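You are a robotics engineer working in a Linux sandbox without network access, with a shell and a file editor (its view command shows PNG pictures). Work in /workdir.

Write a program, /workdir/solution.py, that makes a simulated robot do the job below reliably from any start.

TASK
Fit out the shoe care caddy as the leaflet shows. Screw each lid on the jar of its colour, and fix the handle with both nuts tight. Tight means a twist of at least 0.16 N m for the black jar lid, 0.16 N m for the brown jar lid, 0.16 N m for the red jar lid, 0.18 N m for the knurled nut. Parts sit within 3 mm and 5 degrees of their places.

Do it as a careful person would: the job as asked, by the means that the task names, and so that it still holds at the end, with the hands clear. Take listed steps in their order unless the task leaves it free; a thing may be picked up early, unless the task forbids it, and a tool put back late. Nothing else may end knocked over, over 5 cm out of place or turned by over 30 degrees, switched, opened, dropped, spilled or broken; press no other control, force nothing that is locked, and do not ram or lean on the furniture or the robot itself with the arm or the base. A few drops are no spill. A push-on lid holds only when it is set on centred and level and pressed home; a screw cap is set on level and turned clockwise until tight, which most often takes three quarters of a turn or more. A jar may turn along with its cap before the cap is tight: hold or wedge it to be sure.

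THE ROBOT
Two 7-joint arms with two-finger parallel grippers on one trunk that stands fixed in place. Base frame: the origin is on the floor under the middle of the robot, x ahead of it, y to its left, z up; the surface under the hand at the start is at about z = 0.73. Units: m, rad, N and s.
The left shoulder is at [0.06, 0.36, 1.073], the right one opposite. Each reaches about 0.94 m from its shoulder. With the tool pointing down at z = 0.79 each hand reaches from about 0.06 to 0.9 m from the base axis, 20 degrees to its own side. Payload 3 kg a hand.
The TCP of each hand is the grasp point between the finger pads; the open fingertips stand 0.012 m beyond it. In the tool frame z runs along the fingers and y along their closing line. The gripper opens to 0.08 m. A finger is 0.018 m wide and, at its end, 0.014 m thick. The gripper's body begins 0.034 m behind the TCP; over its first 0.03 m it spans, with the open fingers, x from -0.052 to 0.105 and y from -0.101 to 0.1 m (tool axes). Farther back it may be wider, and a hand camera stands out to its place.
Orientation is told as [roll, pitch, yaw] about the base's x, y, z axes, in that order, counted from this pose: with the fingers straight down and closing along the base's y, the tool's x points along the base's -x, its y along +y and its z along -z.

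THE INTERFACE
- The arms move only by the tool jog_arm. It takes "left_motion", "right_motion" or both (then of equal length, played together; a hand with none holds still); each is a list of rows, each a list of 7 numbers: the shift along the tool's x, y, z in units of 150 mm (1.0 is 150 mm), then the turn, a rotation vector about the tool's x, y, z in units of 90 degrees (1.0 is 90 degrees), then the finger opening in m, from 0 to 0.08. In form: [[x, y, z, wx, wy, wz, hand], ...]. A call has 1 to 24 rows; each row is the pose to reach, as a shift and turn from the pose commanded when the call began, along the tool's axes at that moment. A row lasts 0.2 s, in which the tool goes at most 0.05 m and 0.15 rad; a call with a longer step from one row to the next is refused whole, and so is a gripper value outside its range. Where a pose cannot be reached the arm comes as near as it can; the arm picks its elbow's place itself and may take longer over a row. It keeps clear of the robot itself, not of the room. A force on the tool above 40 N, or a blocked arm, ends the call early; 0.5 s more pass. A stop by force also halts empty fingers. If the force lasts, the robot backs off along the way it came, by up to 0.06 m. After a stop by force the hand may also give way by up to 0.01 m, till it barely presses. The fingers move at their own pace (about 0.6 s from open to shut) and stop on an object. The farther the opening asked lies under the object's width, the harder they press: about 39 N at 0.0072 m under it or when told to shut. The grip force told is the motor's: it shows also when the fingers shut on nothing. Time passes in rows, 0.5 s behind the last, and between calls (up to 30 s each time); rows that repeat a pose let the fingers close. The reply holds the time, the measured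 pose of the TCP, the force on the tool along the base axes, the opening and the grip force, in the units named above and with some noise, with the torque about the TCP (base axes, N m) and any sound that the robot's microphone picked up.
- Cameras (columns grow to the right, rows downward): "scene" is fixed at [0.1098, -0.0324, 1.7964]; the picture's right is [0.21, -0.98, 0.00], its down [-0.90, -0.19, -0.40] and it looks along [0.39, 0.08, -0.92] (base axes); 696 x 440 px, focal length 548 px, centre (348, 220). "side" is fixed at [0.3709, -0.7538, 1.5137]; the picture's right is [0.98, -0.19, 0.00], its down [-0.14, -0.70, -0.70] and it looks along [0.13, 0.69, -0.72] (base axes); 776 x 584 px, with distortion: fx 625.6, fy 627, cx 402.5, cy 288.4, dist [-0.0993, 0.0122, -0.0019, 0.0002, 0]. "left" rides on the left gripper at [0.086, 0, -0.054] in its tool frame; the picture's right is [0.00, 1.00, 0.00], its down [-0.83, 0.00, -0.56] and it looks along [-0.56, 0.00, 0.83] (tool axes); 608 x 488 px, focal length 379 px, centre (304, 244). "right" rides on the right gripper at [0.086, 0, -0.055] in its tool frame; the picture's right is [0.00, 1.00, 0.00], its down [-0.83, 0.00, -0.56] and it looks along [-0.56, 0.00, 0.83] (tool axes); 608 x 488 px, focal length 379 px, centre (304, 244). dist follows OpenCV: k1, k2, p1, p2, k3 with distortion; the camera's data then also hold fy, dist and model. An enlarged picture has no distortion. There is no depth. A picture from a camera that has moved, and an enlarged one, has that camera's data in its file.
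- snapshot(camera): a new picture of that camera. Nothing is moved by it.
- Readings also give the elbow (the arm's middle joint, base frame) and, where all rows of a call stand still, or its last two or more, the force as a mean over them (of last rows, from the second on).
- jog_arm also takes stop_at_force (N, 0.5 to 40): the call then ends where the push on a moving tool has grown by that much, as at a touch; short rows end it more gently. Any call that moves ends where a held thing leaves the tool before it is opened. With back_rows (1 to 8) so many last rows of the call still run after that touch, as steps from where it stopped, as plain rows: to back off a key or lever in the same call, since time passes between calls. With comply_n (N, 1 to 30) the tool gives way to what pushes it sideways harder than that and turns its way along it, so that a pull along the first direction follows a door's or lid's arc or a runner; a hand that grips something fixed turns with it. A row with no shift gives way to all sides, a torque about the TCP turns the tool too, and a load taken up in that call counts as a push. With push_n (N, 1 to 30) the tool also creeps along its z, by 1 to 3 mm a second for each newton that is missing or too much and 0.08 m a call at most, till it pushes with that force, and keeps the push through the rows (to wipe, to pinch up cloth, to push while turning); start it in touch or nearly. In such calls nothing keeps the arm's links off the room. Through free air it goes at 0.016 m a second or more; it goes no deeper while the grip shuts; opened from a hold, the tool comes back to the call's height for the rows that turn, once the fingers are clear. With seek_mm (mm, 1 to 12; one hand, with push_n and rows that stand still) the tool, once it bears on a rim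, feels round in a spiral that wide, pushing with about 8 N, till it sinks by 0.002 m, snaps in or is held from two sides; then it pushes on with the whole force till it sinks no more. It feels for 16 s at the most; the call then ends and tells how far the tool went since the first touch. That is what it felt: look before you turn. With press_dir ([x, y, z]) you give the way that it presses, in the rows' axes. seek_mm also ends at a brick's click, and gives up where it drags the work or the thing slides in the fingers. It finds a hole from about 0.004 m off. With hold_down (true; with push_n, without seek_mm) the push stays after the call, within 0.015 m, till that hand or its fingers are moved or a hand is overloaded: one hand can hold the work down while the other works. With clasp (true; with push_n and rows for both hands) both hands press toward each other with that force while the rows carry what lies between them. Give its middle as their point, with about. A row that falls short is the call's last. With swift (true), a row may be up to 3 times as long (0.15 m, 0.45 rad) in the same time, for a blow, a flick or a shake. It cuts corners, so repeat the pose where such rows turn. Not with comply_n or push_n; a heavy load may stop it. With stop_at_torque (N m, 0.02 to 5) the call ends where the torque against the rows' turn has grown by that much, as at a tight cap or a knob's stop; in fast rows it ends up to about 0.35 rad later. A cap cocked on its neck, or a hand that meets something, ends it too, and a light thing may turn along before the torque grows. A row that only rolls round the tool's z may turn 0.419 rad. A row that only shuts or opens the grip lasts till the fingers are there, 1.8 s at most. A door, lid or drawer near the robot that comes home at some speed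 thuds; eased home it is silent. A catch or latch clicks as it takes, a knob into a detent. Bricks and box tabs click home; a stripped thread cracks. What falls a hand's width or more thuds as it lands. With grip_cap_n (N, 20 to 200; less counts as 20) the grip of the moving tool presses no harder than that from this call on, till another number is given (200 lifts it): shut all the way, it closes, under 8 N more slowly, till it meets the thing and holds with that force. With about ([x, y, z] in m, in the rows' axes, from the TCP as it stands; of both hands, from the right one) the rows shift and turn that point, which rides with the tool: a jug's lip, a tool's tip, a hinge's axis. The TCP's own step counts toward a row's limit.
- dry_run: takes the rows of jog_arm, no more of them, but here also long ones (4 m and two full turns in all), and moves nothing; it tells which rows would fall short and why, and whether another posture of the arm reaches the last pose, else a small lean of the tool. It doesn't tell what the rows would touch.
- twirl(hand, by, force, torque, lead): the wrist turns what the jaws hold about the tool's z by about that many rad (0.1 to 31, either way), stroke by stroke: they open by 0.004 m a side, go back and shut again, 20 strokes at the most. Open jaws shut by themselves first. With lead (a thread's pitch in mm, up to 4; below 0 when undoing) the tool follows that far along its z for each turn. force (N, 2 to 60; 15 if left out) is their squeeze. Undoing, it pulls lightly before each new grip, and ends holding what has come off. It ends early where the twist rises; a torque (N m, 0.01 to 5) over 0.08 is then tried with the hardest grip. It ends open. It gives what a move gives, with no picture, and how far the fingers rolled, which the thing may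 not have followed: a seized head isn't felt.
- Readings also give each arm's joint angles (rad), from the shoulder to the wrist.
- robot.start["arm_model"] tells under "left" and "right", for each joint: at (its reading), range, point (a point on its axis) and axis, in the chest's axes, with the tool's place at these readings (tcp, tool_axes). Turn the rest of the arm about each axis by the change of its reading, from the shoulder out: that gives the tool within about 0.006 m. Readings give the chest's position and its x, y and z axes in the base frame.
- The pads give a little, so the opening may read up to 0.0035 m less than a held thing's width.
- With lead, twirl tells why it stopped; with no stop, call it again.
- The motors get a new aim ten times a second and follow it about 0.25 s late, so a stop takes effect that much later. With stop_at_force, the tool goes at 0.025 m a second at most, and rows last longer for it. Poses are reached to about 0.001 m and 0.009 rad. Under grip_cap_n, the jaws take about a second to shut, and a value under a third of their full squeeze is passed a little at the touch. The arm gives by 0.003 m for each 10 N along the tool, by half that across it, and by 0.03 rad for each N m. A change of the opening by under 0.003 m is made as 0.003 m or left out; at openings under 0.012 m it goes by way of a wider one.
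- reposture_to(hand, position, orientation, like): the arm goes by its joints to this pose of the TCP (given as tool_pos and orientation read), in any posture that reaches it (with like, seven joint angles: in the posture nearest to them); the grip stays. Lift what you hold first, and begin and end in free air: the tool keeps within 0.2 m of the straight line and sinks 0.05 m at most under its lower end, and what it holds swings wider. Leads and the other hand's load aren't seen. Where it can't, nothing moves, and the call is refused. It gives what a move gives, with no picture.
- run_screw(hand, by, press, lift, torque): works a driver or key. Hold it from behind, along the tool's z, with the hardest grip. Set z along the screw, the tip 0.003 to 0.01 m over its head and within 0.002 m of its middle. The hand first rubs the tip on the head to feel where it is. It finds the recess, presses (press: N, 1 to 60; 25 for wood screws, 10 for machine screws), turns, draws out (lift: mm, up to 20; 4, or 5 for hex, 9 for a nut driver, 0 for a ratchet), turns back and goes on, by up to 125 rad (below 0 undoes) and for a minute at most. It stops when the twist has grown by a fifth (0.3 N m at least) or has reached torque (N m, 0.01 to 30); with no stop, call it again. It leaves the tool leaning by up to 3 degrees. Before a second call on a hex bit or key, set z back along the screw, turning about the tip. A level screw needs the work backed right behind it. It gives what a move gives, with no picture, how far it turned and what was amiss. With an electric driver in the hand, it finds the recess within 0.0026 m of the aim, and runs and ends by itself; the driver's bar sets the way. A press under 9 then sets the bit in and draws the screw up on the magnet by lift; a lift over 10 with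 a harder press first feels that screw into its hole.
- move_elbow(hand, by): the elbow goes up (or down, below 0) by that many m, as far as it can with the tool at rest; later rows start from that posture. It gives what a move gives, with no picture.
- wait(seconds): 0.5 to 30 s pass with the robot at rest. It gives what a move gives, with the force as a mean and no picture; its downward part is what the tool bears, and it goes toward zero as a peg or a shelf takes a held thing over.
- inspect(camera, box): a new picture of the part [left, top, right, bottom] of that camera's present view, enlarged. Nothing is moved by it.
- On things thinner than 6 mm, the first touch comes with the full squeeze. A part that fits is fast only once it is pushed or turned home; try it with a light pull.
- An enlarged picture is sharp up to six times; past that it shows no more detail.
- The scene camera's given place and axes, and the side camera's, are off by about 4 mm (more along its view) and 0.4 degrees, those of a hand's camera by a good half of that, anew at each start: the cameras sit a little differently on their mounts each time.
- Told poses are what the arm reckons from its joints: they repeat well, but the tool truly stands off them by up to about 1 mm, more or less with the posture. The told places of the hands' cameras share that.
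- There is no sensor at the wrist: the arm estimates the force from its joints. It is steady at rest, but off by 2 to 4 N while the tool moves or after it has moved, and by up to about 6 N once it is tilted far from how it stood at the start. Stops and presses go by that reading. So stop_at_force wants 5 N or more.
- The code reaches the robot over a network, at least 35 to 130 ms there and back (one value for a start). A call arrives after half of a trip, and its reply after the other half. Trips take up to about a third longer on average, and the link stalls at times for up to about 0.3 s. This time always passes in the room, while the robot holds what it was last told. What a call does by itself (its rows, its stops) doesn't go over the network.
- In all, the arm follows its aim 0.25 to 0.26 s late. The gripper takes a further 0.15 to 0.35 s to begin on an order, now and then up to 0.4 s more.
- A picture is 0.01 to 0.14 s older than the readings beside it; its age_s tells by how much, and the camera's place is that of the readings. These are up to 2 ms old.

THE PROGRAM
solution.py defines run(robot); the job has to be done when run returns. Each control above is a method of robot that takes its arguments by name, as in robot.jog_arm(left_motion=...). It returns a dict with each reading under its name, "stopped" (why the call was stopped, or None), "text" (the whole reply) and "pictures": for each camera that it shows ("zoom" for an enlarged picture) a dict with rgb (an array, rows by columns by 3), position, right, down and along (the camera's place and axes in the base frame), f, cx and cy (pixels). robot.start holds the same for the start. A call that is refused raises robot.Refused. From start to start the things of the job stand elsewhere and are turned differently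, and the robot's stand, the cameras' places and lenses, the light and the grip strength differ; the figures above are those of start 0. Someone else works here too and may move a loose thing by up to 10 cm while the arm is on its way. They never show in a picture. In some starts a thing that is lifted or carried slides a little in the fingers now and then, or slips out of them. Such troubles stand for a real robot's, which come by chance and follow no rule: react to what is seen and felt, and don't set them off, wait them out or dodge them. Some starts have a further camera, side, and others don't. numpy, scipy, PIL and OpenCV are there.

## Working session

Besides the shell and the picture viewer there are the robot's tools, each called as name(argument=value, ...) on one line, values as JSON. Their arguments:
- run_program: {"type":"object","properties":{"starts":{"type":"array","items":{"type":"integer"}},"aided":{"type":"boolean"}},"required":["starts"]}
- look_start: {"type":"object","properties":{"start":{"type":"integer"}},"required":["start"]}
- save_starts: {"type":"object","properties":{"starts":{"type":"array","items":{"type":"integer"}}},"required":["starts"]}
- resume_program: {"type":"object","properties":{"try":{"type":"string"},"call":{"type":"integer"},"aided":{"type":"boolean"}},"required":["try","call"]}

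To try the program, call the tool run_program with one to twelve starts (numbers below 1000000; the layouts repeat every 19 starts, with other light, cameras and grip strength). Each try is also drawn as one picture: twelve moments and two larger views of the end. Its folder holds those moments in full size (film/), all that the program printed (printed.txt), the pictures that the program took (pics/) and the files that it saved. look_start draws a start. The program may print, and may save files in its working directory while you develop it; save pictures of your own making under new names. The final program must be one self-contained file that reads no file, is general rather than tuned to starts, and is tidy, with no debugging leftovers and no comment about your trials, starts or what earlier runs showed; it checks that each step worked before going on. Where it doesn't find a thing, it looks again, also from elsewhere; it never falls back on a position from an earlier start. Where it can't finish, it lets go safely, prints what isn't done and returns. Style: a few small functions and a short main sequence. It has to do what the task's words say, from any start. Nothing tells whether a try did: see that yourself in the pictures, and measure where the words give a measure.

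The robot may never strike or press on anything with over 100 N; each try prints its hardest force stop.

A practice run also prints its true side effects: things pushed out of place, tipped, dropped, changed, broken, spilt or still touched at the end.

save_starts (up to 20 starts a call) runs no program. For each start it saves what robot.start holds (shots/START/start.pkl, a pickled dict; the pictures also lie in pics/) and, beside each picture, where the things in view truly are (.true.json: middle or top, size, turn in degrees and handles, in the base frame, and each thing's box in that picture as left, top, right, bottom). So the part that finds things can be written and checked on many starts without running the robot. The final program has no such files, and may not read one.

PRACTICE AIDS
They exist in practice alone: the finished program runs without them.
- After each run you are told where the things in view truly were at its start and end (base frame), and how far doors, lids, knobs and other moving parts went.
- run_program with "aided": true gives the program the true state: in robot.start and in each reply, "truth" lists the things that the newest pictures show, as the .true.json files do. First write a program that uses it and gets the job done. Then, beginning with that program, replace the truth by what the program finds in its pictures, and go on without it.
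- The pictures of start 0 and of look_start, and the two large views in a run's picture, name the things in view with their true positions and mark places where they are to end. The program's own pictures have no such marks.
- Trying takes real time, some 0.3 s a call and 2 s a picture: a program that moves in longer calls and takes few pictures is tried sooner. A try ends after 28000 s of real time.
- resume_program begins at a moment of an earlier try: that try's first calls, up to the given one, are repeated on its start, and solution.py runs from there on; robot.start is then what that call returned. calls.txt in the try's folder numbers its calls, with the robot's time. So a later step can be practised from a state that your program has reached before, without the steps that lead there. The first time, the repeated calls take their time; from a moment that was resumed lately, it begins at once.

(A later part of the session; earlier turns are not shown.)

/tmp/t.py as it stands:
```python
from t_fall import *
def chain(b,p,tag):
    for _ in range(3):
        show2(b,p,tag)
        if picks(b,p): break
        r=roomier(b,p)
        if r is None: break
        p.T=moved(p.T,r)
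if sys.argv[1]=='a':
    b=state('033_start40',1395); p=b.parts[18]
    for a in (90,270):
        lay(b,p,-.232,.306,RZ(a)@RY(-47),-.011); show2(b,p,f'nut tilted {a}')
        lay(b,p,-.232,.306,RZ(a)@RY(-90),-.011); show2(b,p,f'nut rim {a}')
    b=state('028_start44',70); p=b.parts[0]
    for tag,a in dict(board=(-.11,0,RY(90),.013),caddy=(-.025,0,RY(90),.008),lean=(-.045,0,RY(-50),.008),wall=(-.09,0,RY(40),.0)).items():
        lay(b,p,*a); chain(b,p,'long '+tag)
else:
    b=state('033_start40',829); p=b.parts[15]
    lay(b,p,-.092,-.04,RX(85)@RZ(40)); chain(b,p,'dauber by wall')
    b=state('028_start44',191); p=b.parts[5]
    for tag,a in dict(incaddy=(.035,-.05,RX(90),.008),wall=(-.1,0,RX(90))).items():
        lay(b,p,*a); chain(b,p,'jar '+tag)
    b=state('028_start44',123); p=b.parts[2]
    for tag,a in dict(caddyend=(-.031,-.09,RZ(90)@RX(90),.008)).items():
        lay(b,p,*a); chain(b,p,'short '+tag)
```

```bash
cd /workdir; ls; cat dev/mk.sh; cat dev/resume.txt; wc -l src/*.py; cat dev/tail_log.py
```

```text
__pycache__
dev
pics
runs
shots
solution.py
src
start0
truth_all.txt
#!/bin/bash
cd /workdir; cat src/*.py $(for t in "$@"; do echo dev/tail_$t.py; done) > solution.py; python3 -m py_compile solution.py && echo ok
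039_start116/st/628.pkl
  174 src/a_arm.py
  115 src/b_shapes.py
  121 src/c_parts.py
  121 src/d_vision.py
  108 src/e_hand.py
  262 src/f_find.py
  219 src/g_plan.py
  207 src/h_bench.py
  385 src/i_steps.py
 1712 total


# ---- dev logging
import pickle, time, os, traceback, builtins
np.set_printoptions(precision=4,suppress=True,linewidth=220)
_LOG=open('log.txt','w'); _B=[None]; _N=[0]
def log(*a): builtins.print(*a,file=_LOG,flush=True)
def print(*a): log('##',*a)
def err(A,B): return np.r_[(A[:3,3]-B[:3,3])*1000,turn_of(A[:3,:3]@B[:3,:3].T)*1000].round(1)
_NAMES={id(v):k for k,v in list(globals().items()) if isinstance(v,Shape)}
_Q=[0]; _fit=fit
def fit(shape,guess,views,reach,*a,**k):
    T,sh=_fit(shape,guess,views,reach,*a,**k)
    if not _Q[0]: log(f'   fit {_NAMES[id(shape)]} n={len(views)} r={reach*1000:.0f} share={sh:.2f}',err(T,guess))
    return T,sh
_locate=locate
def locate(part,sweep,others):
    _Q[0]+=1; t=time.process_time(); r=_locate(part,sweep,others); _Q[0]-=1
    log(f'  locate {part.name} {r[0]:.2f}',r[1] is not None and (place(inv(_B[0].board)@r[1],part.shape.middle)*1000).round(),r[1] is not None and r[1][:3,2].round(2),f'{time.process_time()-t:.0f}s'); return r
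_route=route
def route(bench,part):
    t=time.process_time(); w,d=_route(bench,part); Z=pose(bench.board[:3,3],DOWN)
    log(f'== {part.name} {w.hand and w.hand.side} {d} cost={w.cost:.1f}',*([f'hold={w.hold.cost:.2f} w={w.hold.width} take',err(w.take,Z).round(),'put',w.put is not None and err(w.put,Z).round()] if w.hand else []),f'{time.process_time()-t:.0f}s'); return w,d
class _Robot:
    def __init__(s,r): s.r=r; s.start=r.start; s.Refused=r.Refused
    def __getattr__(s,k):
        def call(**a):
            _N[0]+=1
            try: r=getattr(s.r,k)(**a)
            except s.Refused as e: log('  REFUSED',k,e); raise
            if k=='snapshot': log(f' #{_N[0]} look {a["camera"]}'); return r
            h=a.get('hand') or ('left' if 'left_motion' in a else 'right'); opts={x:y for x,y in a.items() if x in('push_n','stop_at_force','by','seek_mm')}
            snd=[l for l in r['text'].split('\n') if l.startswith(('sound','heard','micro'))]
            log(f' #{_N[0]} {k[:5]} {h[0]} t={r["clock"]:.0f}',(np.array(r[h+'_tool_pos'])*1000).round(1),np.round(r[h+'_orientation'],2),'F',np.round(r[h+'_force']).astype(int),*(['Tz',r[h+'_wrist_torque'][2]] if 'stop_at_torque' in a or k=='twirl' else []),f'op={r[h+"_opening"]*1000:.1f}',opts or '',(r['stopped'] or '')[:110],*snd)
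            return r
        return call
_init=Bench.__init__
def _newinit(self,robot): _init(self,robot); _B[0]=self; self.reviewed=False
Bench.__init__=_newinit
def _save():
    b=_B[0]; os.makedirs('st',exist_ok=True)
    pickle.dump(dict(board=b.board,caddy=b.caddy,hands=[(h.correction,h.wood) for h in b.hands],parts=[(p.T,p.sure,p.inside) for p in b.parts],model=b.robot.start['arm_model']),open(f'st/{_N[0]}.pkl','wb'))
_fit_in=fit_in
def fit_in(bench,part):
    if part.inside and RESUME and not bench.reviewed: return
    _save(); log(f'STATE {_N[0]} {part.name}'); _fit_in(bench,part)
RESUME=open('/workdir/dev/resume.txt').read().strip() if os.path.exists('/workdir/dev/resume.txt') else ''
_run=run
def run(robot):
    t=time.time()
    if RESUME:
        st=pickle.load(open(f'/workdir/runs/{RESUME}','rb')); robot.start.setdefault('arm_model',st['model']); _N[0]=int(os.path.basename(RESUME)[:-4])
        def survey(b):
            b.board,b.caddy=st['board'],st['caddy']
            for h,(c,w) in zip(b.hands,st['hands']): h.correction,h.wood=c,w; h.jaws=min(round(h.opening,3),.08)
            for p,x in zip(b.parts,st['parts']): p.T,p.sure,p.inside=x
            import glob; fs=sorted(glob.glob(f'/workdir/runs/{os.path.dirname(RESUME)}/views_*.pkl'),key=lambda f:int(f.split('_')[-1][:-4]))[:4]
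            for k,f in enumerate(fs): b.hands[k//2].surveyed+=[_unpack(d,b.board) for d in pickle.load(open(f,'rb'))[1]]
        Bench.survey=survey
    try: _run(_Robot(robot))
    except Exception: log(traceback.format_exc()); builtins.print(traceback.format_exc()[-600:])
    _LOG.close(); L=[l[3:].strip() for l in open('log.txt') if l.startswith('##')]
    builtins.print(f'{time.time()-t:.0f}s;',' | '.join(l.replace(' mm and ','/').replace(' degrees off its place','')[:90] for l in L))
_gaze=gaze
def gaze(b,h,p):
    r=_gaze(b,h,p); log(f'   height {r*1000:.1f}'); return r

def _pack(v): return dict(told=v.told,T=v.T,f=v.f,centre=v.centre,wood=v.wood,jpg=cv2.imencode('.jpg',v.levels[0].clip(0,255).astype(np.uint8),[cv2.IMWRITE_JPEG_QUALITY,97])[1],fing=v.screens[0][1],op=round(2000*v.screens[0][0].solids[0].corners[:,1].max()/-1))
_look_at=Bench.look_at
def _new_look_at(self,x,y,d,hand=None):
    vs=_look_at(self,x,y,d,hand); _save(); pickle.dump(((x,y,d),[_pack(v) for v in vs]),open(f'st/views_{_N[0]}.pkl','wb')); return vs
Bench.look_at=_new_look_at
_cal=Bench.calibrate
def _new_cal(self,hand):
    vs=_cal(self,hand); os.makedirs('st',exist_ok=True); pickle.dump((None,[_pack(v) for v in vs]),open(f'st/views_{_N[0]}.pkl','wb')); return vs
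Bench.calibrate=_new_cal
_nudge=nudge
def nudge(b,p):
    s,w=b.miss(p); print('nudge',(s*1000).round(1),np.degrees(w).round(1)); _nudge(b,p)
_review=Bench.review
def _new_review(self):
    log('REVIEW'); _review(self); self.reviewed=True
    for p in self.parts:
        if p.inside: log('   review',p.name,(self.miss(p)[0]*1000).round(1),np.degrees(self.miss(p)[1]).round(1))
Bench.review=_new_review
_again=Hand.look_again
def _new_again(self):
    vs=_again(self); _save(); pickle.dump(('again',[_pack(v) for v in vs]),open(f'st/views_{_N[0]}.pkl','wb')); return vs
Hand.look_again=_new_again
_spot=Bench.spot
def _new_spot(self,part,views,guess,reach,*but):
    _Q[0]+=1; t=time.process_time(); r=_spot(self,part,views,guess,reach,*but); _Q[0]-=1
    log(f'  spot {part.name} guess',(self.on_board(part,guess)*1000).round(),f'reach {reach:.2f} but',[p.name for p in but],f'-> {r[0]:.2f}',(place(inv(self.board)@r[1],part.shape.middle)*1000).round(),(self.board[:3,:3].T@r[1][:3,:3])[2].round(2),f'{time.process_time()-t:.0f}s'); return r
Bench.spot=_new_spot
_strayed=Bench.strayed
def _new_strayed(self,*a):
    _Q[0]+=1; r=_strayed(self,*a); _Q[0]-=1; return r
Bench.strayed=_new_strayed
_arch=arch
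def arch(b,h,p,goal):
    path=_arch(b,h,p,goal); log('   arch z',np.array([place(T@h.held,p.shape.cloud)[:,2].min()-b.board[2,3] for T in path[::4]]).round(3)*1000); return path
def _unpack(d,board):
    v=View.__new__(View); v.told,v.T,v.f,v.centre,v.wood=d['told'],d['T'],d['f'],d['centre'],d['wood']
    im=cv2.imdecode(d['jpg'],1).astype(np.float32); v.levels=[im]; v.size=np.array(im.shape[1::-1]); v.former=None
    v.screens=[(fingers(abs(d['op'])),d['fing']),(RACKS,board)]; return v
```

```bash
cd /workdir; cat src/a_arm.py src/b_shapes.py src/c_parts.py
```

```text
import collections
import contextlib
import copy
import functools
import itertools

import cv2
import numpy as np
from scipy.ndimage import maximum_filter
from scipy.optimize import least_squares
from scipy.spatial.transform import Rotation

UP = np.array([0.0, 0.0, 1.0])
DOWN = np.diag([-1.0, 1.0, -1.0])
TOP = 0.741


class Trouble(Exception):
    """A step did not work out."""


def first(items):
    return items[0]


def turn(vector):
    return cv2.Rodrigues(np.asarray(vector, float))[0]


def turn_of(matrix):
    return Rotation.from_matrix(matrix).as_rotvec()


def unit(v):
    return v / np.maximum(np.linalg.norm(v, axis=-1, keepdims=True), 1e-12)


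def pose(position, rotation=np.eye(3)):
    T = np.eye(4)
    T[:3, :3], T[:3, 3] = rotation, position
    return T


def place(T, points):
    return np.asarray(points, float) @ T[:3, :3].T + T[:3, 3]


def inv(T):
    return pose(-T[:3, :3].T @ T[:3, 3], T[:3, :3].T)


def moved(T, shift):
    return pose(T[:3, 3] + shift, T[:3, :3])


def about(point, vector):
    """The motion that turns things about a point."""
    return pose(point - turn(vector) @ point, turn(vector))


def tilt(T):
    return np.arccos(np.clip(T[2, 2], -1, 1))


def levelled(T, point):
    """The pose set upright, turned about one of its own points."""
    return about(place(T, point), unit(np.cross(T[:3, 2], UP)) * tilt(T)) @ T


def heading(T):
    """The yaw of a tool pose."""
    return np.arctan2(-T[0, 1], T[1, 1])


def downward(yaw, pitch=0.0):
    """Tool axes with the fingers down; pitch turns the camera's view towards the vertical."""
    return turn(UP * yaw) @ turn([0, pitch, 0]) @ DOWN


class Arm:
    def __init__(self, robot, side):
        self.robot, self.side = robot, side
        model = robot.start["arm_model"][side]
        chest = pose(robot.start["chest position"], np.array(robot.start["chest axes"]).T)
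        self.q0, self.range = np.array(model["at"]), np.array(model["range"])
        self.points = place(chest, model["point"])
        self.axes = unit(np.array(model["axis"]) @ chest[:3, :3].T)
        self.tool0 = chest @ pose(model["tcp"], np.array(model["tool_axes"]).T)
        self.sign = np.sign(self.axes[0, 2])
        self.jaws, self.offset = 0.08, np.eye(4)
        self.read(robot.start)

    def read(self, reply):
        self.reply = reply
        angles = Rotation.from_euler("xyz", reply[self.side + "_orientation"])
        self.told = pose(reply[self.side + "_tool_pos"], angles.as_matrix() @ DOWN)
        self.T = self.aim = self.told @ self.offset
        self.q = np.array(reply[self.side + "_joint angles"])
        self.opening = reply[self.side + "_opening"]
        self.force = np.array(reply[self.side + "_force"])
        return reply

    def chain(self, q):
        T, points, axes = np.eye(4), [], []
        for point, axis, angle in zip(self.points, self.axes, q - self.q0):
            points.append(place(T, point))
            axes.append(T[:3, :3] @ axis)
            R = turn(axis * angle)
            T = T @ pose(point - R @ point, R)
        return T @ self.tool0, np.array(points), np.array(axes)

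    def posture(self, goal):
        """Joint angles for a tool pose and how awkward they are (inf: out of reach).

        The elbow stays up; where the arm has to fold too far, it swings to the robot's right."""
        offset = goal[:3, 3] - self.points[0]
        if np.linalg.norm(offset - 0.21 * goal[:3, 2]) > 0.81:
            return self.q, np.inf
        bearing = np.arctan2(offset[1], offset[0])
        low, high = self.range[:, 0] + 0.12, self.range[:, 1] - 0.12
        low[3], high[3] = 0.6, self.range[3, 1] - 0.03
        roll = (self.sign * (bearing - heading(goal)) - low[6] + 0.28) % (2 * np.pi) + low[6] - 0.28
        near = np.clip((0.32 - np.hypot(*offset[:2])) / 0.1, 0, 1)
        rest = np.array([self.sign * bearing, 0.0, 0.0, 2.2, 0.0, 1.0, roll])
        rest += near * np.array([0.6 * self.sign, -0.9, -0.8 * self.sign, 0.5, -0.6 * self.sign, 0, 0])
        weight = np.array([0.3, 0.02, 1.0, 0.02, 0.5, 0.02, 0.02])

        def misses(q):
            T = self.chain(q)[0]
            return np.r_[300 * (T[:3, 3] - goal[:3, 3]), 100 * turn_of(T[:3, :3] @ goal[:3, :3].T), weight * (q - rest)]

        def slopes(q):
            T, points, axes = self.chain(q)
            return np.vstack([300 * np.cross(axes, T[:3, 3] - points).T, 100 * axes.T, np.diag(weight)])

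        fit = least_squares(misses, np.clip(rest, low + 0.01, high - 0.01), slopes, bounds=(low, high), max_nfev=60)
        if np.linalg.norm(fit.fun[:6]) > 0.3:
            return fit.x, np.inf
        room = np.minimum(fit.x - low, high - fit.x)
        return fit.x, np.linalg.norm(fit.fun[6:]) + np.sum(np.clip(0.25 - room, 0, None)) + near + 3 * max(abs(fit.x[2]) - 0.9, 0)

    def jog(self, goals, jaws=None, step=0.04, angle=0.14, rest=0, exact=False, **options):
        """Straight moves through tool poses, with one opening or one for each; returns why the arm stopped, if it did.

        The moves count from where the tool is; if `exact`, from where it was told to be, which differs under load."""
        goals = np.reshape(goals, (-1, 4, 4))
        path = [(self.aim if exact else self.T, self.jaws)]
        for goal, self.jaws in zip(goals, np.broadcast_to(self.jaws if jaws is None else jaws, len(goals)).tolist()):
            start = path[-1][0]
            shift, swing = goal[:3, 3] - start[:3, 3], turn_of(goal[:3, :3] @ start[:3, :3].T)
            count = int(np.ceil(max(np.linalg.norm(shift) / step, np.linalg.norm(swing) / angle, 1)))
            path += [(pose(start[:3, 3] + shift * s, turn(swing * s) @ start[:3, :3]), self.jaws) for s in np.arange(1, count + 1) / count]
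        path += [path[-1]] * rest
        aim = self.aim @ inv(path[0][0]) @ path[-1][0]
        for begin in range(0, len(path) - 1, 24):
            rows = [(inv(path[begin][0]) @ T, opening) for T, opening in path[begin + 1:begin + 25]]
            rows = [[*(T[:3, 3] / 0.15).tolist(), *(turn_of(T[:3, :3]) / (np.pi / 2)).tolist(), opening] for T, opening in rows]
            if self.read(self.robot.jog_arm(**{self.side + "_motion": rows}, **options))["stopped"]:
                return self.reply["stopped"]
        self.aim = pose(aim[:3, 3], turn(turn_of(aim[:3, :3])))
        return None

    def swing(self, goal):
        """Go to a pose in free air by the joints, ending in the planned posture."""
        q, cost = self.posture(goal)
        if not np.isfinite(cost):
            raise Trouble(f"the {self.side} hand cannot reach {goal[:3, 3].round(3)}")
        angles = Rotation.from_matrix(goal[:3, :3] @ DOWN).as_euler("xyz")
        self.read(self.robot.reposture_to(hand=self.side, position=goal[:3, 3].tolist(), orientation=angles.tolist(), like=q.tolist()))

    def arc(self, goal):
        """Tool poses from here to a goal, the way round that the joints allow."""
        end = self.posture(goal)[0]
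        return [self.T, *(self.chain(self.q + share * (end - self.q))[0] for share in np.arange(1, 24) / 24), goal]


# ---------------------------------------------------------------- shapes (mm in, metres out)

def outline(length, width, radius=0.0):
    """A rectangle with rounded corners, anticlockwise; with the full radius, a circle."""
    count = 1 if radius == 0 else 12 if radius > 23 else 8 if radius > 7 else 4
    angles = (np.arange(4 * count) + 0.5) * np.pi / (2 * count)
    ways = np.c_[np.cos(angles), np.sin(angles)]
    return np.sign(ways) * [length / 2 - radius, width / 2 - radius] + ways * radius / np.cos(np.pi / (4 * count))


def disc(diameter):
    return outline(diameter, diameter, diameter / 2)


def at_height(points, z, at=(0, 0)):
    return np.c_[points + at, np.full(len(points), z)] / 1000


class Solid:
    """A convex body through outlines that lie one over the other."""

    def __init__(self, *levels):
        after = np.roll(np.arange(len(levels[0])), -1)
        bands = [unit(np.cross(low[after] - low, high - low)) for low, high in zip(levels, levels[1:])]
        faces = [np.tile(-UP, (len(after), 1)), *bands, np.tile(UP, (len(after), 1))]
        self.corners = np.vstack(levels)
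        self.normals = np.unique(np.vstack(faces).round(5), axis=0)
        self.offsets = (self.corners @ self.normals.T).max(0)
        self.middle = self.corners.mean(0)
        self.radius = np.linalg.norm(self.corners - self.middle, axis=1).max()
        self.edges = [edge for level, under, over in zip(levels, faces, faces[1:]) for edge in zip(level, level[after], under, over)]
        self.edges += [edge for low, high, band in zip(levels, levels[1:], bands)
                       for edge in zip(low[after], high[after], band, band[after])]

    def distance(self, points):
        return (points @ self.normals.T - self.offsets).max(-1)

    def hides(self, points, eye):
        depth = points @ self.normals.T - self.offsets + 0.0002
        slope = (eye - points) @ self.normals.T
        cross = -depth / np.where(np.abs(slope) < 1e-9, 1e-9, slope)
        enter, leave = np.where(slope < -1e-9, cross, 0).max(1), np.where(slope >= -1e-9, cross, 1).min(1)
        return np.maximum(enter, 0) < np.minimum(leave, 1)


def prism(low, z0, z1, at=(0, 0), high=None):
    return Solid(at_height(low, z0, at), at_height(low if high is None else high, z1, at))


def turned(*profile):
    """A round body from pairs of diameter and height."""
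    return Solid(*(at_height(disc(profile[1][0]) * diameter / profile[1][0], z) for diameter, z in profile))


def box(x0, x1, y0, y1, z0, z1):
    return prism(outline(abs(x1 - x0), abs(y1 - y0)), z0, z1, ((x0 + x1) / 2, (y0 + y1) / 2))


def ring(points, z, at=(0, 0), facing=1):
    """A line drawn on a face that looks up (1), down (-1) or outwards (0)."""
    corners = at_height(points, z, at)
    ends = np.roll(corners, -1, 0)
    normals = unit(np.cross(ends - corners, UP)) if facing == 0 else np.tile(UP * facing, (len(corners), 1))
    return list(zip(corners, ends, normals, normals))


class Shape:
    """Solids and the points along their edges. `plain` solids hide and obstruct, but show no clean edge.

    Its colour is taken at the `crown`: the middle of its top, or so many mm `under` that."""

    def __init__(self, solids, rings=(), plain=(), spacing=0.003, under=0):
        self.solids = [*solids, *plain]
        rows = []
        for owner, edges in [(solid, solid.edges) for solid in self.solids] + [(None, line) for line in rings]:
            for a, b, one, other in edges:
                count = max(1, round(np.linalg.norm(b - a) / spacing))
                points = a + (np.arange(count)[:, None] + 0.5) / count * (b - a)
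                clean = np.full(count, owner not in plain and np.linalg.norm(b - a) > 0.0005)
                for solid in solids:
                    clean &= (solid.distance(points) > 0.00005) | (solid is owner) | (owner is None)
                rows.append(np.c_[points, np.tile(np.r_[unit(b - a), one, other], (count, 1)), clean])
        rows = np.vstack(rows)
        corners = np.vstack([solid.corners for solid in self.solids])
        self.cloud = np.vstack([corners, rows[np.unique((rows[:, :3] / 0.004).round(), axis=0, return_index=True)[1], :3]])
        self.points, self.tangents, self.one, self.other = np.split(rows[rows[:, 12] > 0, :12], 4, axis=1)
        self.sharp = np.sum(self.one * self.other, 1) < 0.85
        self.sharp |= np.all(self.one == self.other, 1)
        self.low, self.high = corners.min(0), corners.max(0)
        self.middle = (self.low + self.high) / 2
        self.radius = np.linalg.norm(corners - self.middle, axis=1).max()
        self.core = np.array([solid.middle for solid in self.solids])
        self.top = self.cloud[self.cloud[:, 2] > self.high[2] - 0.001]
        self.crown = at_height(disc(14 - under), 1000 * self.high[2] - under)[::2]

    def gap(self, points, limit):
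        """How far the nearest of the points stays outside, up to `limit`."""
        points = points[np.all((points > self.low - limit) & (points < self.high + limit), 1)]
        return min([limit] + [solid.distance(points).min() for solid in self.solids if len(points)])

    def hides(self, points, eye):
        hidden = np.zeros(len(points), bool)
        rays = unit(points - eye)
        for solid in self.solids:
            near = ~hidden & (np.linalg.norm(np.cross(rays, solid.middle - eye), axis=1) < solid.radius)
            hidden[near] = solid.hides(points[near], eye)
        return hidden

    def contour(self, eye):
        """Indices of the edge points that show from a place given in the shape's own frame."""
        one, other = (np.sum(normals * (eye - self.points), 1) > 0 for normals in (self.one, self.other))
        index = np.flatnonzero((one != other) | (one & self.sharp))
        return index[~self.hides(self.points[index], eye)]


def caddy_shape():
    """Origin under its middle, x to the back, y to the left."""
    solids, plain = [box(7.3, 62.6, 30.5, 35.5, 8, 39.5)], [box(-71.2, 71.2, -151.2, 151.2, 0, 8)]
    for side in (-1, 1):
        end = (0, side * 143.4)
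        solids += [box(side * 62.6, side * 71.2, -135.6, 135.6, 0, 40), prism(outline(142.4, 15.6), 0, 40, end),
                   prism(outline(67.2, 15.6), 40, 75.2, end, outline(37.4, 15.6)),
                   prism(outline(37.4, 15.6), 75.2, 118.2, end, outline(30, 15.6)), prism(disc(5.6), 118.2, 142.2, end)]
        solids += [box(x - 1.5, x + 1.5, side * 131.6, side * 135.6, 8, 38) for x in (-0.4, 8.4)]
    solids += [box(-62.6, -58.6, y + rib - 1.5, y + rib + 1.5, 8, 38) for y in (-69, 0, 69) for rib in (-4.4, 4.4)]
    return Shape(solids, plain=plain, spacing=0.004)


@functools.cache
def fingers(opening):
    """Both fingers in the tool frame; the opening in whole mm."""
    solids = []
    for side in (-1, 1):
        slabs = [at_height(outline(width, thick), z, (0, side * (opening + thick) / 2))
                 for z, width, thick in ((-34, 21, 26), (-9, 18, 17), (TIP * 1000, 18, 14))]
        solids += [Solid(*slabs[:2]), Solid(*slabs[1:])]
    return Shape(solids)


TIP = 0.012
PALM = Shape([Solid(*(at_height(outline(*size), z) for z, size in ((-105, (64, 204, 20)), (-64, (48, 206, 20)), (-34, (38, 204, 18))))),
              box(-52, -25, -20, 20, -85, -47), box(74, 110, -13, 13, -85, -47), box(25, 80, -6, 6, -95, -68),
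              prism(disc(100), -310, -105)], spacing=0.005)
CADDY = caddy_shape()
LONG = Shape([prism(outline(5, 269.5), 0, 44)]
             + [box(-6.4, -2.5, y + rib - 1.4, y + rib + 1.4, 0, 30) for y in (-69, 0, 69) for rib in (-4.4, 4.4)])
SHORT = Shape([prism(outline(62.6, 5), 0, 44)], spacing=0.002)
JAR = Shape([turned((51, 0), (54.7, 2.2), (54.7, 35.7)), prism(disc(49), 35.7, 50)],
            [ring(disc(43.6), 50), ring(disc(54.8), 6, facing=0), ring(disc(54.8), 32, facing=0)])
LID = Shape([turned((56.3, 0), (54, 13.9))], [ring(disc(51.5), 0, facing=-1)])
SPONGE = Shape([prism(outline(56, 56, 8.5), 0, 48)], [ring(outline(56, 56, 8.5), 22.5, facing=0)])
SQUEEZED = Shape([prism(outline(56, 36.5, 8.5), 0, 48)], [ring(outline(56, 36.5, 8.5), 22.5, facing=0)])
BRUSH = Shape([Solid(*(at_height(outline(48 - cut, 156 - cut, 18 - cut / 2), z) for z, cut in ((24, 0), (41, 0), (45, 8))))],
              plain=[prism(outline(40, 144, 14), 0, 24)])
BLOCK = Shape([prism(outline(48.2, 94), 0, 44)], [ring(disc(12.8), 44, (0, y)) for y in (-33, 0, 33)])
DAUBER = Shape([turned((8.6, 0), (11.6, 2), (11.6, 72)), turned((6, 66.2), (22.7, 74.5), (22.7, 81))], plain=[prism(disc(21), 81, 96)],
               spacing=0.002, under=6)
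TIPPED = Shape(DAUBER.solids[:2], 4 * [ring(disc(11.6), 2, facing=0)], DAUBER.solids[2:], spacing=0.002)  # its tip counts more
HANDLE = Shape([prism(outline(25.8, 310.6), 0, 14)], [ring(disc(7.6), 7 + 7 * up, (0, y), up) for y in (-143.4, 143.4) for up in (-1, 1)])
NUT = Shape([turned((25.2, 5.7), (25.2, 14.4), (22, 16)), prism(disc(14.6), 0, 5.7)], [ring(disc(6.2), 16), ring(disc(6.2), 0, facing=-1)],
            spacing=0.002)
BOARD = Shape([box(-214, 106, -390, 390, -11, 0)], spacing=0.004)
RACKS = Shape([box(-194, -166, -355, -205, 0, 25), box(-112, -78, -302, -192, 0, 13), box(-138, -112, -110, -88, 0, 13), box(-138, -112, 88, 110, 0, 13)])
WALLS = [box(170, 600, -900, 900, 530, 900), box(-600, 600, 580, 900, -11, 900)]
ROOM = Shape([prism(outline(240, 540), -11, 260, (280, 215), outline(90, 540) + [75, 0]), *WALLS], spacing=0.1)
TABLE = Shape([box(-260, 600, -900, 640, -60, -11), *WALLS], spacing=0.1)
TINTS = {"black": (-0.15, 0.28), "brown": (0.25, -0.02), "red": (0.85, 0.35), "sponge": (-0.7, 0.87), "nut": (0.08, -0.8)}
Hold = collections.namedtuple("Hold", "cost T width gape")


def from_above(height, width, yaws=(0,), leans=(0,), shifts=((0, 0),)):
    """Holds with the fingertips reaching down to this height on a part."""
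    return [Hold(2 * abs(lean) + np.hypot(x, y) / 50, pose([x / 1000, y / 1000, height / 1000 + TIP * np.cos(lean) + 0.009 * abs(np.sin(lean))],
                                                           downward(yaw, lean)), width / 1000, (width + 14) / 1000)
            for yaw in yaws for lean in leans for x, y in shifts]


def all_round(axis, width, *centres):
    """Holds from every side that close along the part's x, y or z axis (0, 1, 2) on one of these points.

    The fingertips reach well past the point, just past it, or with a corner only."""
    frames = [turn(np.cross([0, 1, 0], np.eye(3)[axis]) * np.pi / 2) @ downward(yaw, lean)
              for yaw in (0, np.pi) for lean in np.arange(24) * np.pi / 12]
    return [Hold(1 + 0.004 * np.hypot(*centre[:2]) + 0.05 * (10 - bite + abs(side)),
                 pose(np.array(centre) / 1000, R) @ pose([side / 1000, 0, bite / 1000 - TIP]), width / 1000, (width + 8) / 1000)
            for centre in centres for R in frames for side, bite in ((0, 10), (0, 5), (0, 1.5), (8, 1), (-8, 1))]


class Part:
    """A thing to be fitted. It looks the same after a turn by 1 / `sides`, and belongs at `spot` in the caddy's frame.

    One of its `holds` takes it to `drop` mm over that spot, or till it touches; the `spare` ones serve when it lies badly.
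    It counts as in place within `slack` mm, and as seen where more than the share `proof` of its edges show."""

    def __init__(self, name, shape, sides, spot, drop, slack, holds, spare, on=None):
        self.name, self.shape, self.sides, self.holds, self.spare, self.on = name, shape, sides, holds, spare, on
        self.tint = TINTS.get(name.split()[0])
        self.turns = [pose([0, 0, 0], turn(UP * 2 * np.pi * k / sides)) for k in range(sides)]
        if shape in (SHORT, HANDLE):
            self.turns += [about(shape.middle, [np.pi, 0, 0]) @ S for S in self.turns]
        self.spot, self.drop, self.slack = pose(np.array(spot) / 1000), drop / 1000, slack / 1000
        self.T, self.sure, self.inside = None, False, False
        self.proof = 0.5 if shape is DAUBER else 0.62


def kit():
    """The parts in the order of the leaflet."""
    across, leans, along = (np.pi / 2,), (0, -0.2, 0.2, -0.4, 0.4), [(0, 0), (0, -12), (0, 12)]

    def bar(width, height, z, *ys):
        return all_round(0, width, *((0, y, z) for y in ys)) + all_round(2, height, *((0, y, height / 2) for y in ys))

    jars = [Part(f"{colour} jar", JAR, 24, (-30.5, y, 8), 4, 5, from_above(41, 49, leans=leans),
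                 all_round(1, 55, (0, 0, 12), (0, 0, 27)) + all_round(2, 50, (22, 0, 25)))
            for colour, y in (("black", 103.5), ("brown", 34.5), ("red", -34.5))]
    block = Part("dauber block", BLOCK, 2, (34.5, 85.5, 8), 9, 1.5, from_above(36, 48, across, leans, along), bar(48, 44, 22, 0, 25))
    return [Part("long divider", LONG, 1, (4, 0, 8), -1.5, 2.5, from_above(32, 5, (np.pi / 2, -np.pi / 2)),
                 bar(5, 44, 8, -100, -35, 35, 100) + bar(5, 44, 38, 0) + all_round(0, 5, *((0, y, 36) for y in (-100, -35, 35, 100)))),
            *(Part("short divider", SHORT, 2, (-30.5, y, 8), -1.5, 2.5,
                   from_above(30, 5, (0,), (0, -0.15, 0.15), [(x, 0) for x in (0, -8, -14, 8, 14)]),
                   all_round(0, 63, (0, 0, 10), (0, 0, 22)) + all_round(2, 44, (0, 0, 22), (20, 0, 22))
                   + all_round(1, 5, (0, 0, 8), (22, 0, 8), (22, 0, 22))) for y in (69, 0, -69)),
            *jars,
            *(Part(jar.name.replace("jar", "lid"), LID, 36, 1000 * jar.spot[:3, 3] + 38.7 * UP, 3.5, 1.8, from_above(7.5, 55),
                   all_round(1, 55, (0, 0, 7)) + all_round(2, 14, (22, 0, 7)), jar) for jar in jars),
            Part("sponge", SPONGE, 4, (-30.5, -103.5, 8), 7, 1.8, from_above(38, 56, leans=leans), all_round(1, 56, (0, 0, 16), (0, 0, 32))),
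            Part("brush", BRUSH, 2, (34.5, -52.5, 8), 11, 1.8, from_above(34, 48, across, leans, along), bar(48, 45, 33, 0, 40)),
            block,
            *(Part(f"{colour} dauber", DAUBER, 24, (34.5, y, 20), -1.5, 2.2, from_above(72, 22, leans=leans),
                   all_round(1, 22, (0, 0, 78)) + all_round(1, 12, (0, 0, 25), (0, 0, 55)), block)
              for colour, y in (("black", 118.5), ("brown", 85.5), ("red", 52.5))),
            Part("handle", HANDLE, 2, (0, 0, 118.2), -1.5, 3, from_above(2, 26, across, leans), bar(26, 14, 7, 0, 60)),
            *(Part("nut", NUT, 24, (0, y, 132.2), 6.5, 3, from_above(5, 25), all_round(1, 25, (0, 0, 10), (0, 0, 13.5)) + all_round(2, 16, (0, 0, 8)))
              for y in (143.4, -143.4))]
```

```bash
cd /workdir; cat src/d_vision.py src/e_hand.py
```

```text
# ---------------------------------------------------------------- seeing

MOUNT = pose([0.086, 0, -0.0547], Rotation.from_matrix([[0, -0.8266, -0.5628], [1, 0, 0], [0, -0.5628, 0.8266]]).as_matrix())


class View:
    """A picture with the pose of its camera; `screens` are shapes with poses that may hide things in it.

    `former` is an earlier view from the same pose, if there is one."""

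    def __init__(self, picture, correction=np.eye(4), screens=(), wood=(0, 0)):
        axes = Rotation.from_matrix(np.c_[picture["right"], picture["down"], picture["along"]]).as_matrix()
        self.told = pose(picture["position"], axes)
        self.T = self.told @ correction
        self.f, self.centre = picture["f"], np.array([picture["cx"], picture["cy"]]) - 0.5
        self.size = np.array(picture["rgb"].shape[1::-1])
        self.levels = [cv2.GaussianBlur(picture["rgb"].astype(np.float32), (0, 0), 0.7)]
        self.screens, self.wood, self.former = list(screens), wood, None

    def on_tool(self, screens):
        """The same view, with further screens, in the frame of the hand that carries the camera."""
        view, back = copy.copy(self), MOUNT @ inv(self.told)
        view.T, view.screens = back @ self.T, [(shape, back @ T) for shape, T in self.screens + screens]
        return view

    def pixels(self, points):
        local = place(inv(self.T), points)
        return self.centre + self.f * local[..., :2] / np.maximum(local[..., 2:], 1e-4)

    def sample(self, pixels, level=0):
        while len(self.levels) <= level:
            self.levels.append(cv2.pyrDown(self.levels[-1]))
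        grid = np.clip(pixels / 2 ** level, -9, 9999).reshape(len(pixels), -1, 2).astype(np.float32)
        values = cv2.remap(self.levels[level], grid, None, cv2.INTER_CUBIC, borderMode=cv2.BORDER_REPLICATE)
        return values.reshape(*pixels.shape[:-1], 3)

    def tints(self, points):
        """Log ratios of red and of blue to green, less those of the wooden board."""
        logs = np.log(np.maximum(self.sample(self.pixels(points)), 0) + 4)
        return logs[..., ::2] - logs[..., 1:2] - np.float32(self.wood)

    def shows(self, points, others=()):
        pixels = self.pixels(points)
        seen = np.all((pixels > 4) & (pixels < self.size - 5), 1)
        for shape, T in [*self.screens, *others]:
            seen[seen] = ~shape.hides(place(inv(T), points[seen]), place(inv(T), self.T[:3, 3]))
        return seen

    def edges(self, points, tangents, reach):
        """Look across predicted edges, about `reach` metres far, for the picture's own.

        Gives for each the plane through the camera and the edge found (its normal in the camera's axes)
        and how plain that edge is (0 to 1)."""
        pixels = self.pixels(points)
        along = unit(self.pixels(points + 1e-4 * tangents) - pixels)
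        across = along[:, ::-1] * [-1, 1]
        span = max(reach * self.f / np.median(place(inv(self.T), points)[:, 2]), 1.2)
        level = int(np.clip(np.log2(span / 3), 0, 4))
        step = 2 ** level * (0.5 if span < 4 else 1)
        offsets = np.arange(-np.ceil(1.6 * span / step) - 2, np.ceil(1.6 * span / step) + 3) * step
        beside = np.array([-2, -1, 0, 1, 2]) * 2 ** level * 1.2
        values = self.sample(pixels[:, None, None] + offsets[:, None, None] * across[:, None, None]
                             + beside[:, None] * along[:, None, None], level)
        profile = values.mean(2)
        slope = np.linalg.norm(profile[:, 2:] - profile[:, :-2], axis=2) * 2 ** level / (2 * step)
        askew = np.linalg.norm(values[:, 2:-2, 3:].mean(2) - values[:, 2:-2, :2].mean(2), axis=2) / 3.6
        before, peak, after, offsets = slope[:, :-2], slope[:, 1:-1], slope[:, 2:], offsets[2:-2]
        plain = peak ** 2 / (peak ** 2 + 4 * askew ** 2 + 3.0 ** 2) * (peak >= before) * (peak >= after)
        plain *= np.sqrt(peak / (peak.max(1, keepdims=True) + 1e-6))
        pick = np.arange(len(points)), np.argmax(plain * np.exp(-0.5 * (offsets / span) ** 2), 1)
        bend = np.minimum(before[pick] - 2 * peak[pick] + after[pick], -1e-6)
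        away = offsets[pick[1]] + step * np.clip(0.5 * (before[pick] - after[pick]) / bend, -1, 1)
        found = (pixels + away[:, None] * across - self.centre) / self.f
        return np.c_[across, -np.sum(across * found, 1)], plain[pick]


def observe(shape, T, view, reach, others=()):
    """Edge points of a shape (in its own frame) and what the view shows for them; None if hardly any is in view."""
    index = shape.contour(place(inv(T), view.T[:3, 3]))
    index = index[view.shows(place(T, shape.points[index]), others)]
    if len(index) < 6:
        return None
    return shape.points[index], *view.edges(place(T, shape.points[index]), shape.tangents[index] @ T[:3, :3].T, reach)


def fit(shape, guess, views, reach, spread, others=(), mount=None, hinge=None):
    """The pose near `guess` at which the shape's edges lie on those in the views, and the share of them that do.

    `spread` tells how far off the guess may be in place and in turn about the shape's point `hinge` (two numbers, or six).
    With `mount`, the like for the camera on its hand, the views are corrected as well."""
    T, share, slip, hinge = guess, 0.0, np.zeros(6), shape.middle if hinge is None else hinge
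    stiffness = 1 / np.r_[np.repeat(spread, 6 // len(spread)), np.repeat(mount or (1e-9, 1e-9), 3)] ** 2
    for reach in np.geomspace(reach, 0.0004, 3 + int(1.5 * np.log2(reach / 0.0004))):
        seen = [(view, *found) for view in views for found in [observe(shape, T, view, reach, others)] if found]
        if not seen:
            return T, 0.0
        points, lines, plain = (np.concatenate([found[column] for found in seen]) for column in (1, 2, 3))
        for _ in range(4):
            local = np.vstack([place(inv(view.T) @ T, spots) for view, spots, *_ in seen])
            planes = np.vstack([normals @ view.T[:3, :3].T for view, _, normals, _ in seen])
            noise = np.hypot(0.5 * local[:, 2] / np.hstack([np.full(len(spots), view.f) for view, spots, *_ in seen]), 0.00012)
            miss = np.sum(lines * local, 1)
            slopes = np.c_[planes, np.cross((points - hinge) @ T[:3, :3].T, planes), -lines, np.cross(lines, local)]
            weight = plain / (1 + (miss / np.maximum(0.6 * reach, 1.5 * noise)) ** 2) ** 2 / np.maximum(noise, reach / 2) ** 2 / 4
            gone = np.r_[place(T, hinge) - place(guess, hinge), turn_of(T[:3, :3] @ guess[:3, :3].T), slip]
            step = -np.linalg.solve(slopes.T @ (slopes * weight[:, None]) + np.diag(stiffness), slopes.T @ (weight * miss) + stiffness * gone)
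            T, slip = moved(about(place(T, hinge), step[3:6]) @ T, step[:3]), slip + step[6:]
            for view in views if mount else ():
                view.T = view.T @ pose(step[6:9], turn(step[9:]))
        share = np.mean(np.minimum(1.5 * plain, 1) * np.exp(-0.5 * (miss / (2 * noise)) ** 2))
    return T, share


def refit(shape, guess, views, firm, free, others=(), hinge=None, motions=(np.eye(4),)):
    """Fit with the `firm` spread, unless the `free` one, after one of the motions, makes the edges agree plainly better."""
    near, *far = (fit(shape, start, views, min(2 * spread[0], 0.006), spread, others, hinge=hinge)
                  for start, spread in [(guess, firm)] + [(motion @ guess, free) for motion in motions])
    far = max(far, key=lambda found: found[1])
    return far if far[1] > near[1] + (0.16 if shape in (DAUBER, SQUEEZED) else 0.07) else near


# ---------------------------------------------------------------- hands

ALOFT = 0.97
GIVE = 0.00033  # how far the arm yields along the tool, in m per N
PARKED = {"left": pose([0.42, 0.34, 1.25], DOWN), "right": pose([0.33, -0.66, 1.12], DOWN)}


def body(T, opening):
    """A hand as an obstacle."""
    return [(fingers(round(opening * 1000)), T), (PALM, T)]


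def clearance(T, opening, obstacles, limit=0.012):
    """How near the hand at this pose comes to the obstacles (shapes with poses)."""
    least = limit
    for mine, _ in body(T, opening):
        for shape, S in obstacles:
            M = inv(T) @ S
            if np.linalg.norm(place(M, shape.middle) - mine.middle) < shape.radius + mine.radius + limit:
                least = shape.gap(place(inv(M), mine.cloud), mine.gap(place(M, shape.cloud), least))
    return least


def vantage(target, distance, yaw, pitch):
    """The tool pose at which the target shows in the picture, clear of the fingers."""
    R = downward(yaw, pitch)
    return pose(target - R @ place(MOUNT, distance * unit(np.array([0, -0.12, 1]))), R)


def back(T, distance):
    return T @ pose([0, 0, -distance])


def at_least(T, height):
    return moved(T, UP * max(height - T[2, 3], 0))


class Hand(Arm):
    """An arm whose tool pose is kept in step with that of its camera; `held` is the pose of its load in the tool frame."""

    def __init__(self, robot, side):
        super().__init__(robot, side)
        self.correction, self.wood, self.surveyed, self.shunned = np.eye(4), (0, 0), [], []
        self.held, self.width = None, 0.0

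    def travel(self, goal, jaws=None):
        """Take the empty hand up, across and down to a pose."""
        if self.T[2, 3] < ALOFT - 0.03 or jaws is not None:
            self.jog(at_least(self.T, ALOFT), jaws)
        try:
            self.swing(at_least(goal, ALOFT))
        except self.robot.Refused:
            self.swing(pose([0.52, self.points[0, 1] / 3, 1.05], DOWN))
            self.swing(at_least(goal, ALOFT))
        if self.reply["stopped"] or self.jog(goal, rest=1):
            raise Trouble(f"the {self.side} arm was stopped on its way: {self.reply['stopped']}")

    def look(self):
        view = View(self.robot.snapshot(camera=self.side)["pictures"][self.side], self.correction, wood=self.wood)
        self.T = view.told @ inv(MOUNT)
        self.offset = inv(self.told) @ self.T
        view.screens = body(self.T, self.opening)[:1]
        return view

    def outlooks(self, target, distance, board):
        """Tool poses that show a place from several sides; where the arm cannot get to one, it leans more or stays farther off."""
        way = 1 if self.side == "right" else -1
        for yaw, pitch in ((-1.1, 0), (0, 0.5), (0, 0), (1.2, 0), (2.4, 0.1)):
            changes = itertools.product((1, 1.25), (pitch, 0.25, 0.7 - pitch / 5), (0, -0.3, 0.3))
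            options = (at_least(vantage(target, far * distance, way * yaw + extra, lean), ALOFT - 0.02) for far, lean, extra in changes)
            yield from itertools.islice((T for T in options if clearance(T, 0.08, [(ROOM, board)]) > 0
                                         and self.posture(at_least(T, ALOFT))[1] < 2.5), 1)

    def look_round(self, target, distance, board):
        views = []
        for goal in self.outlooks(target, distance, board):
            with contextlib.suppress(Trouble, self.robot.Refused):
                self.travel(goal)
                views.append(self.look())
                views[-1].screens.append((RACKS, board))
        return views

    def look_again(self):
        """The survey's views, taken anew."""
        views = []
        for former in self.surveyed:
            self.travel(former.told @ inv(MOUNT), None if views else 0.08)
            views.append(self.look())
            views[-1].former, views[-1].screens[1:] = former, former.screens[1:]
        return views

    def release(self, opening):
        """Open the fingers; first only just, so that what they held cannot spring aside."""
        ajar = self.opening + 0.002
        self.jog([self.T] * 3, [ajar, ajar, min(max(opening, ajar + 0.003), 0.08)], rest=1)

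    def bearing(self, tare, push):
        """The pose to tell the hand so that it presses straight down with this force; `tare` is its reading in free air."""
        return moved(self.aim, GIVE * (self.force - tare - UP * push))

    def settle(self, goal, within=0.0002):
        """Creep up to a pose till the readings agree with it."""
        for _ in range(3):
            self.jog(goal, rest=1)
            if np.linalg.norm(goal[:3, 3] - self.T[:3, 3]) < within and np.linalg.norm(turn_of(goal[:3, :3] @ self.T[:3, :3].T)) < 10 * within:
                break
```

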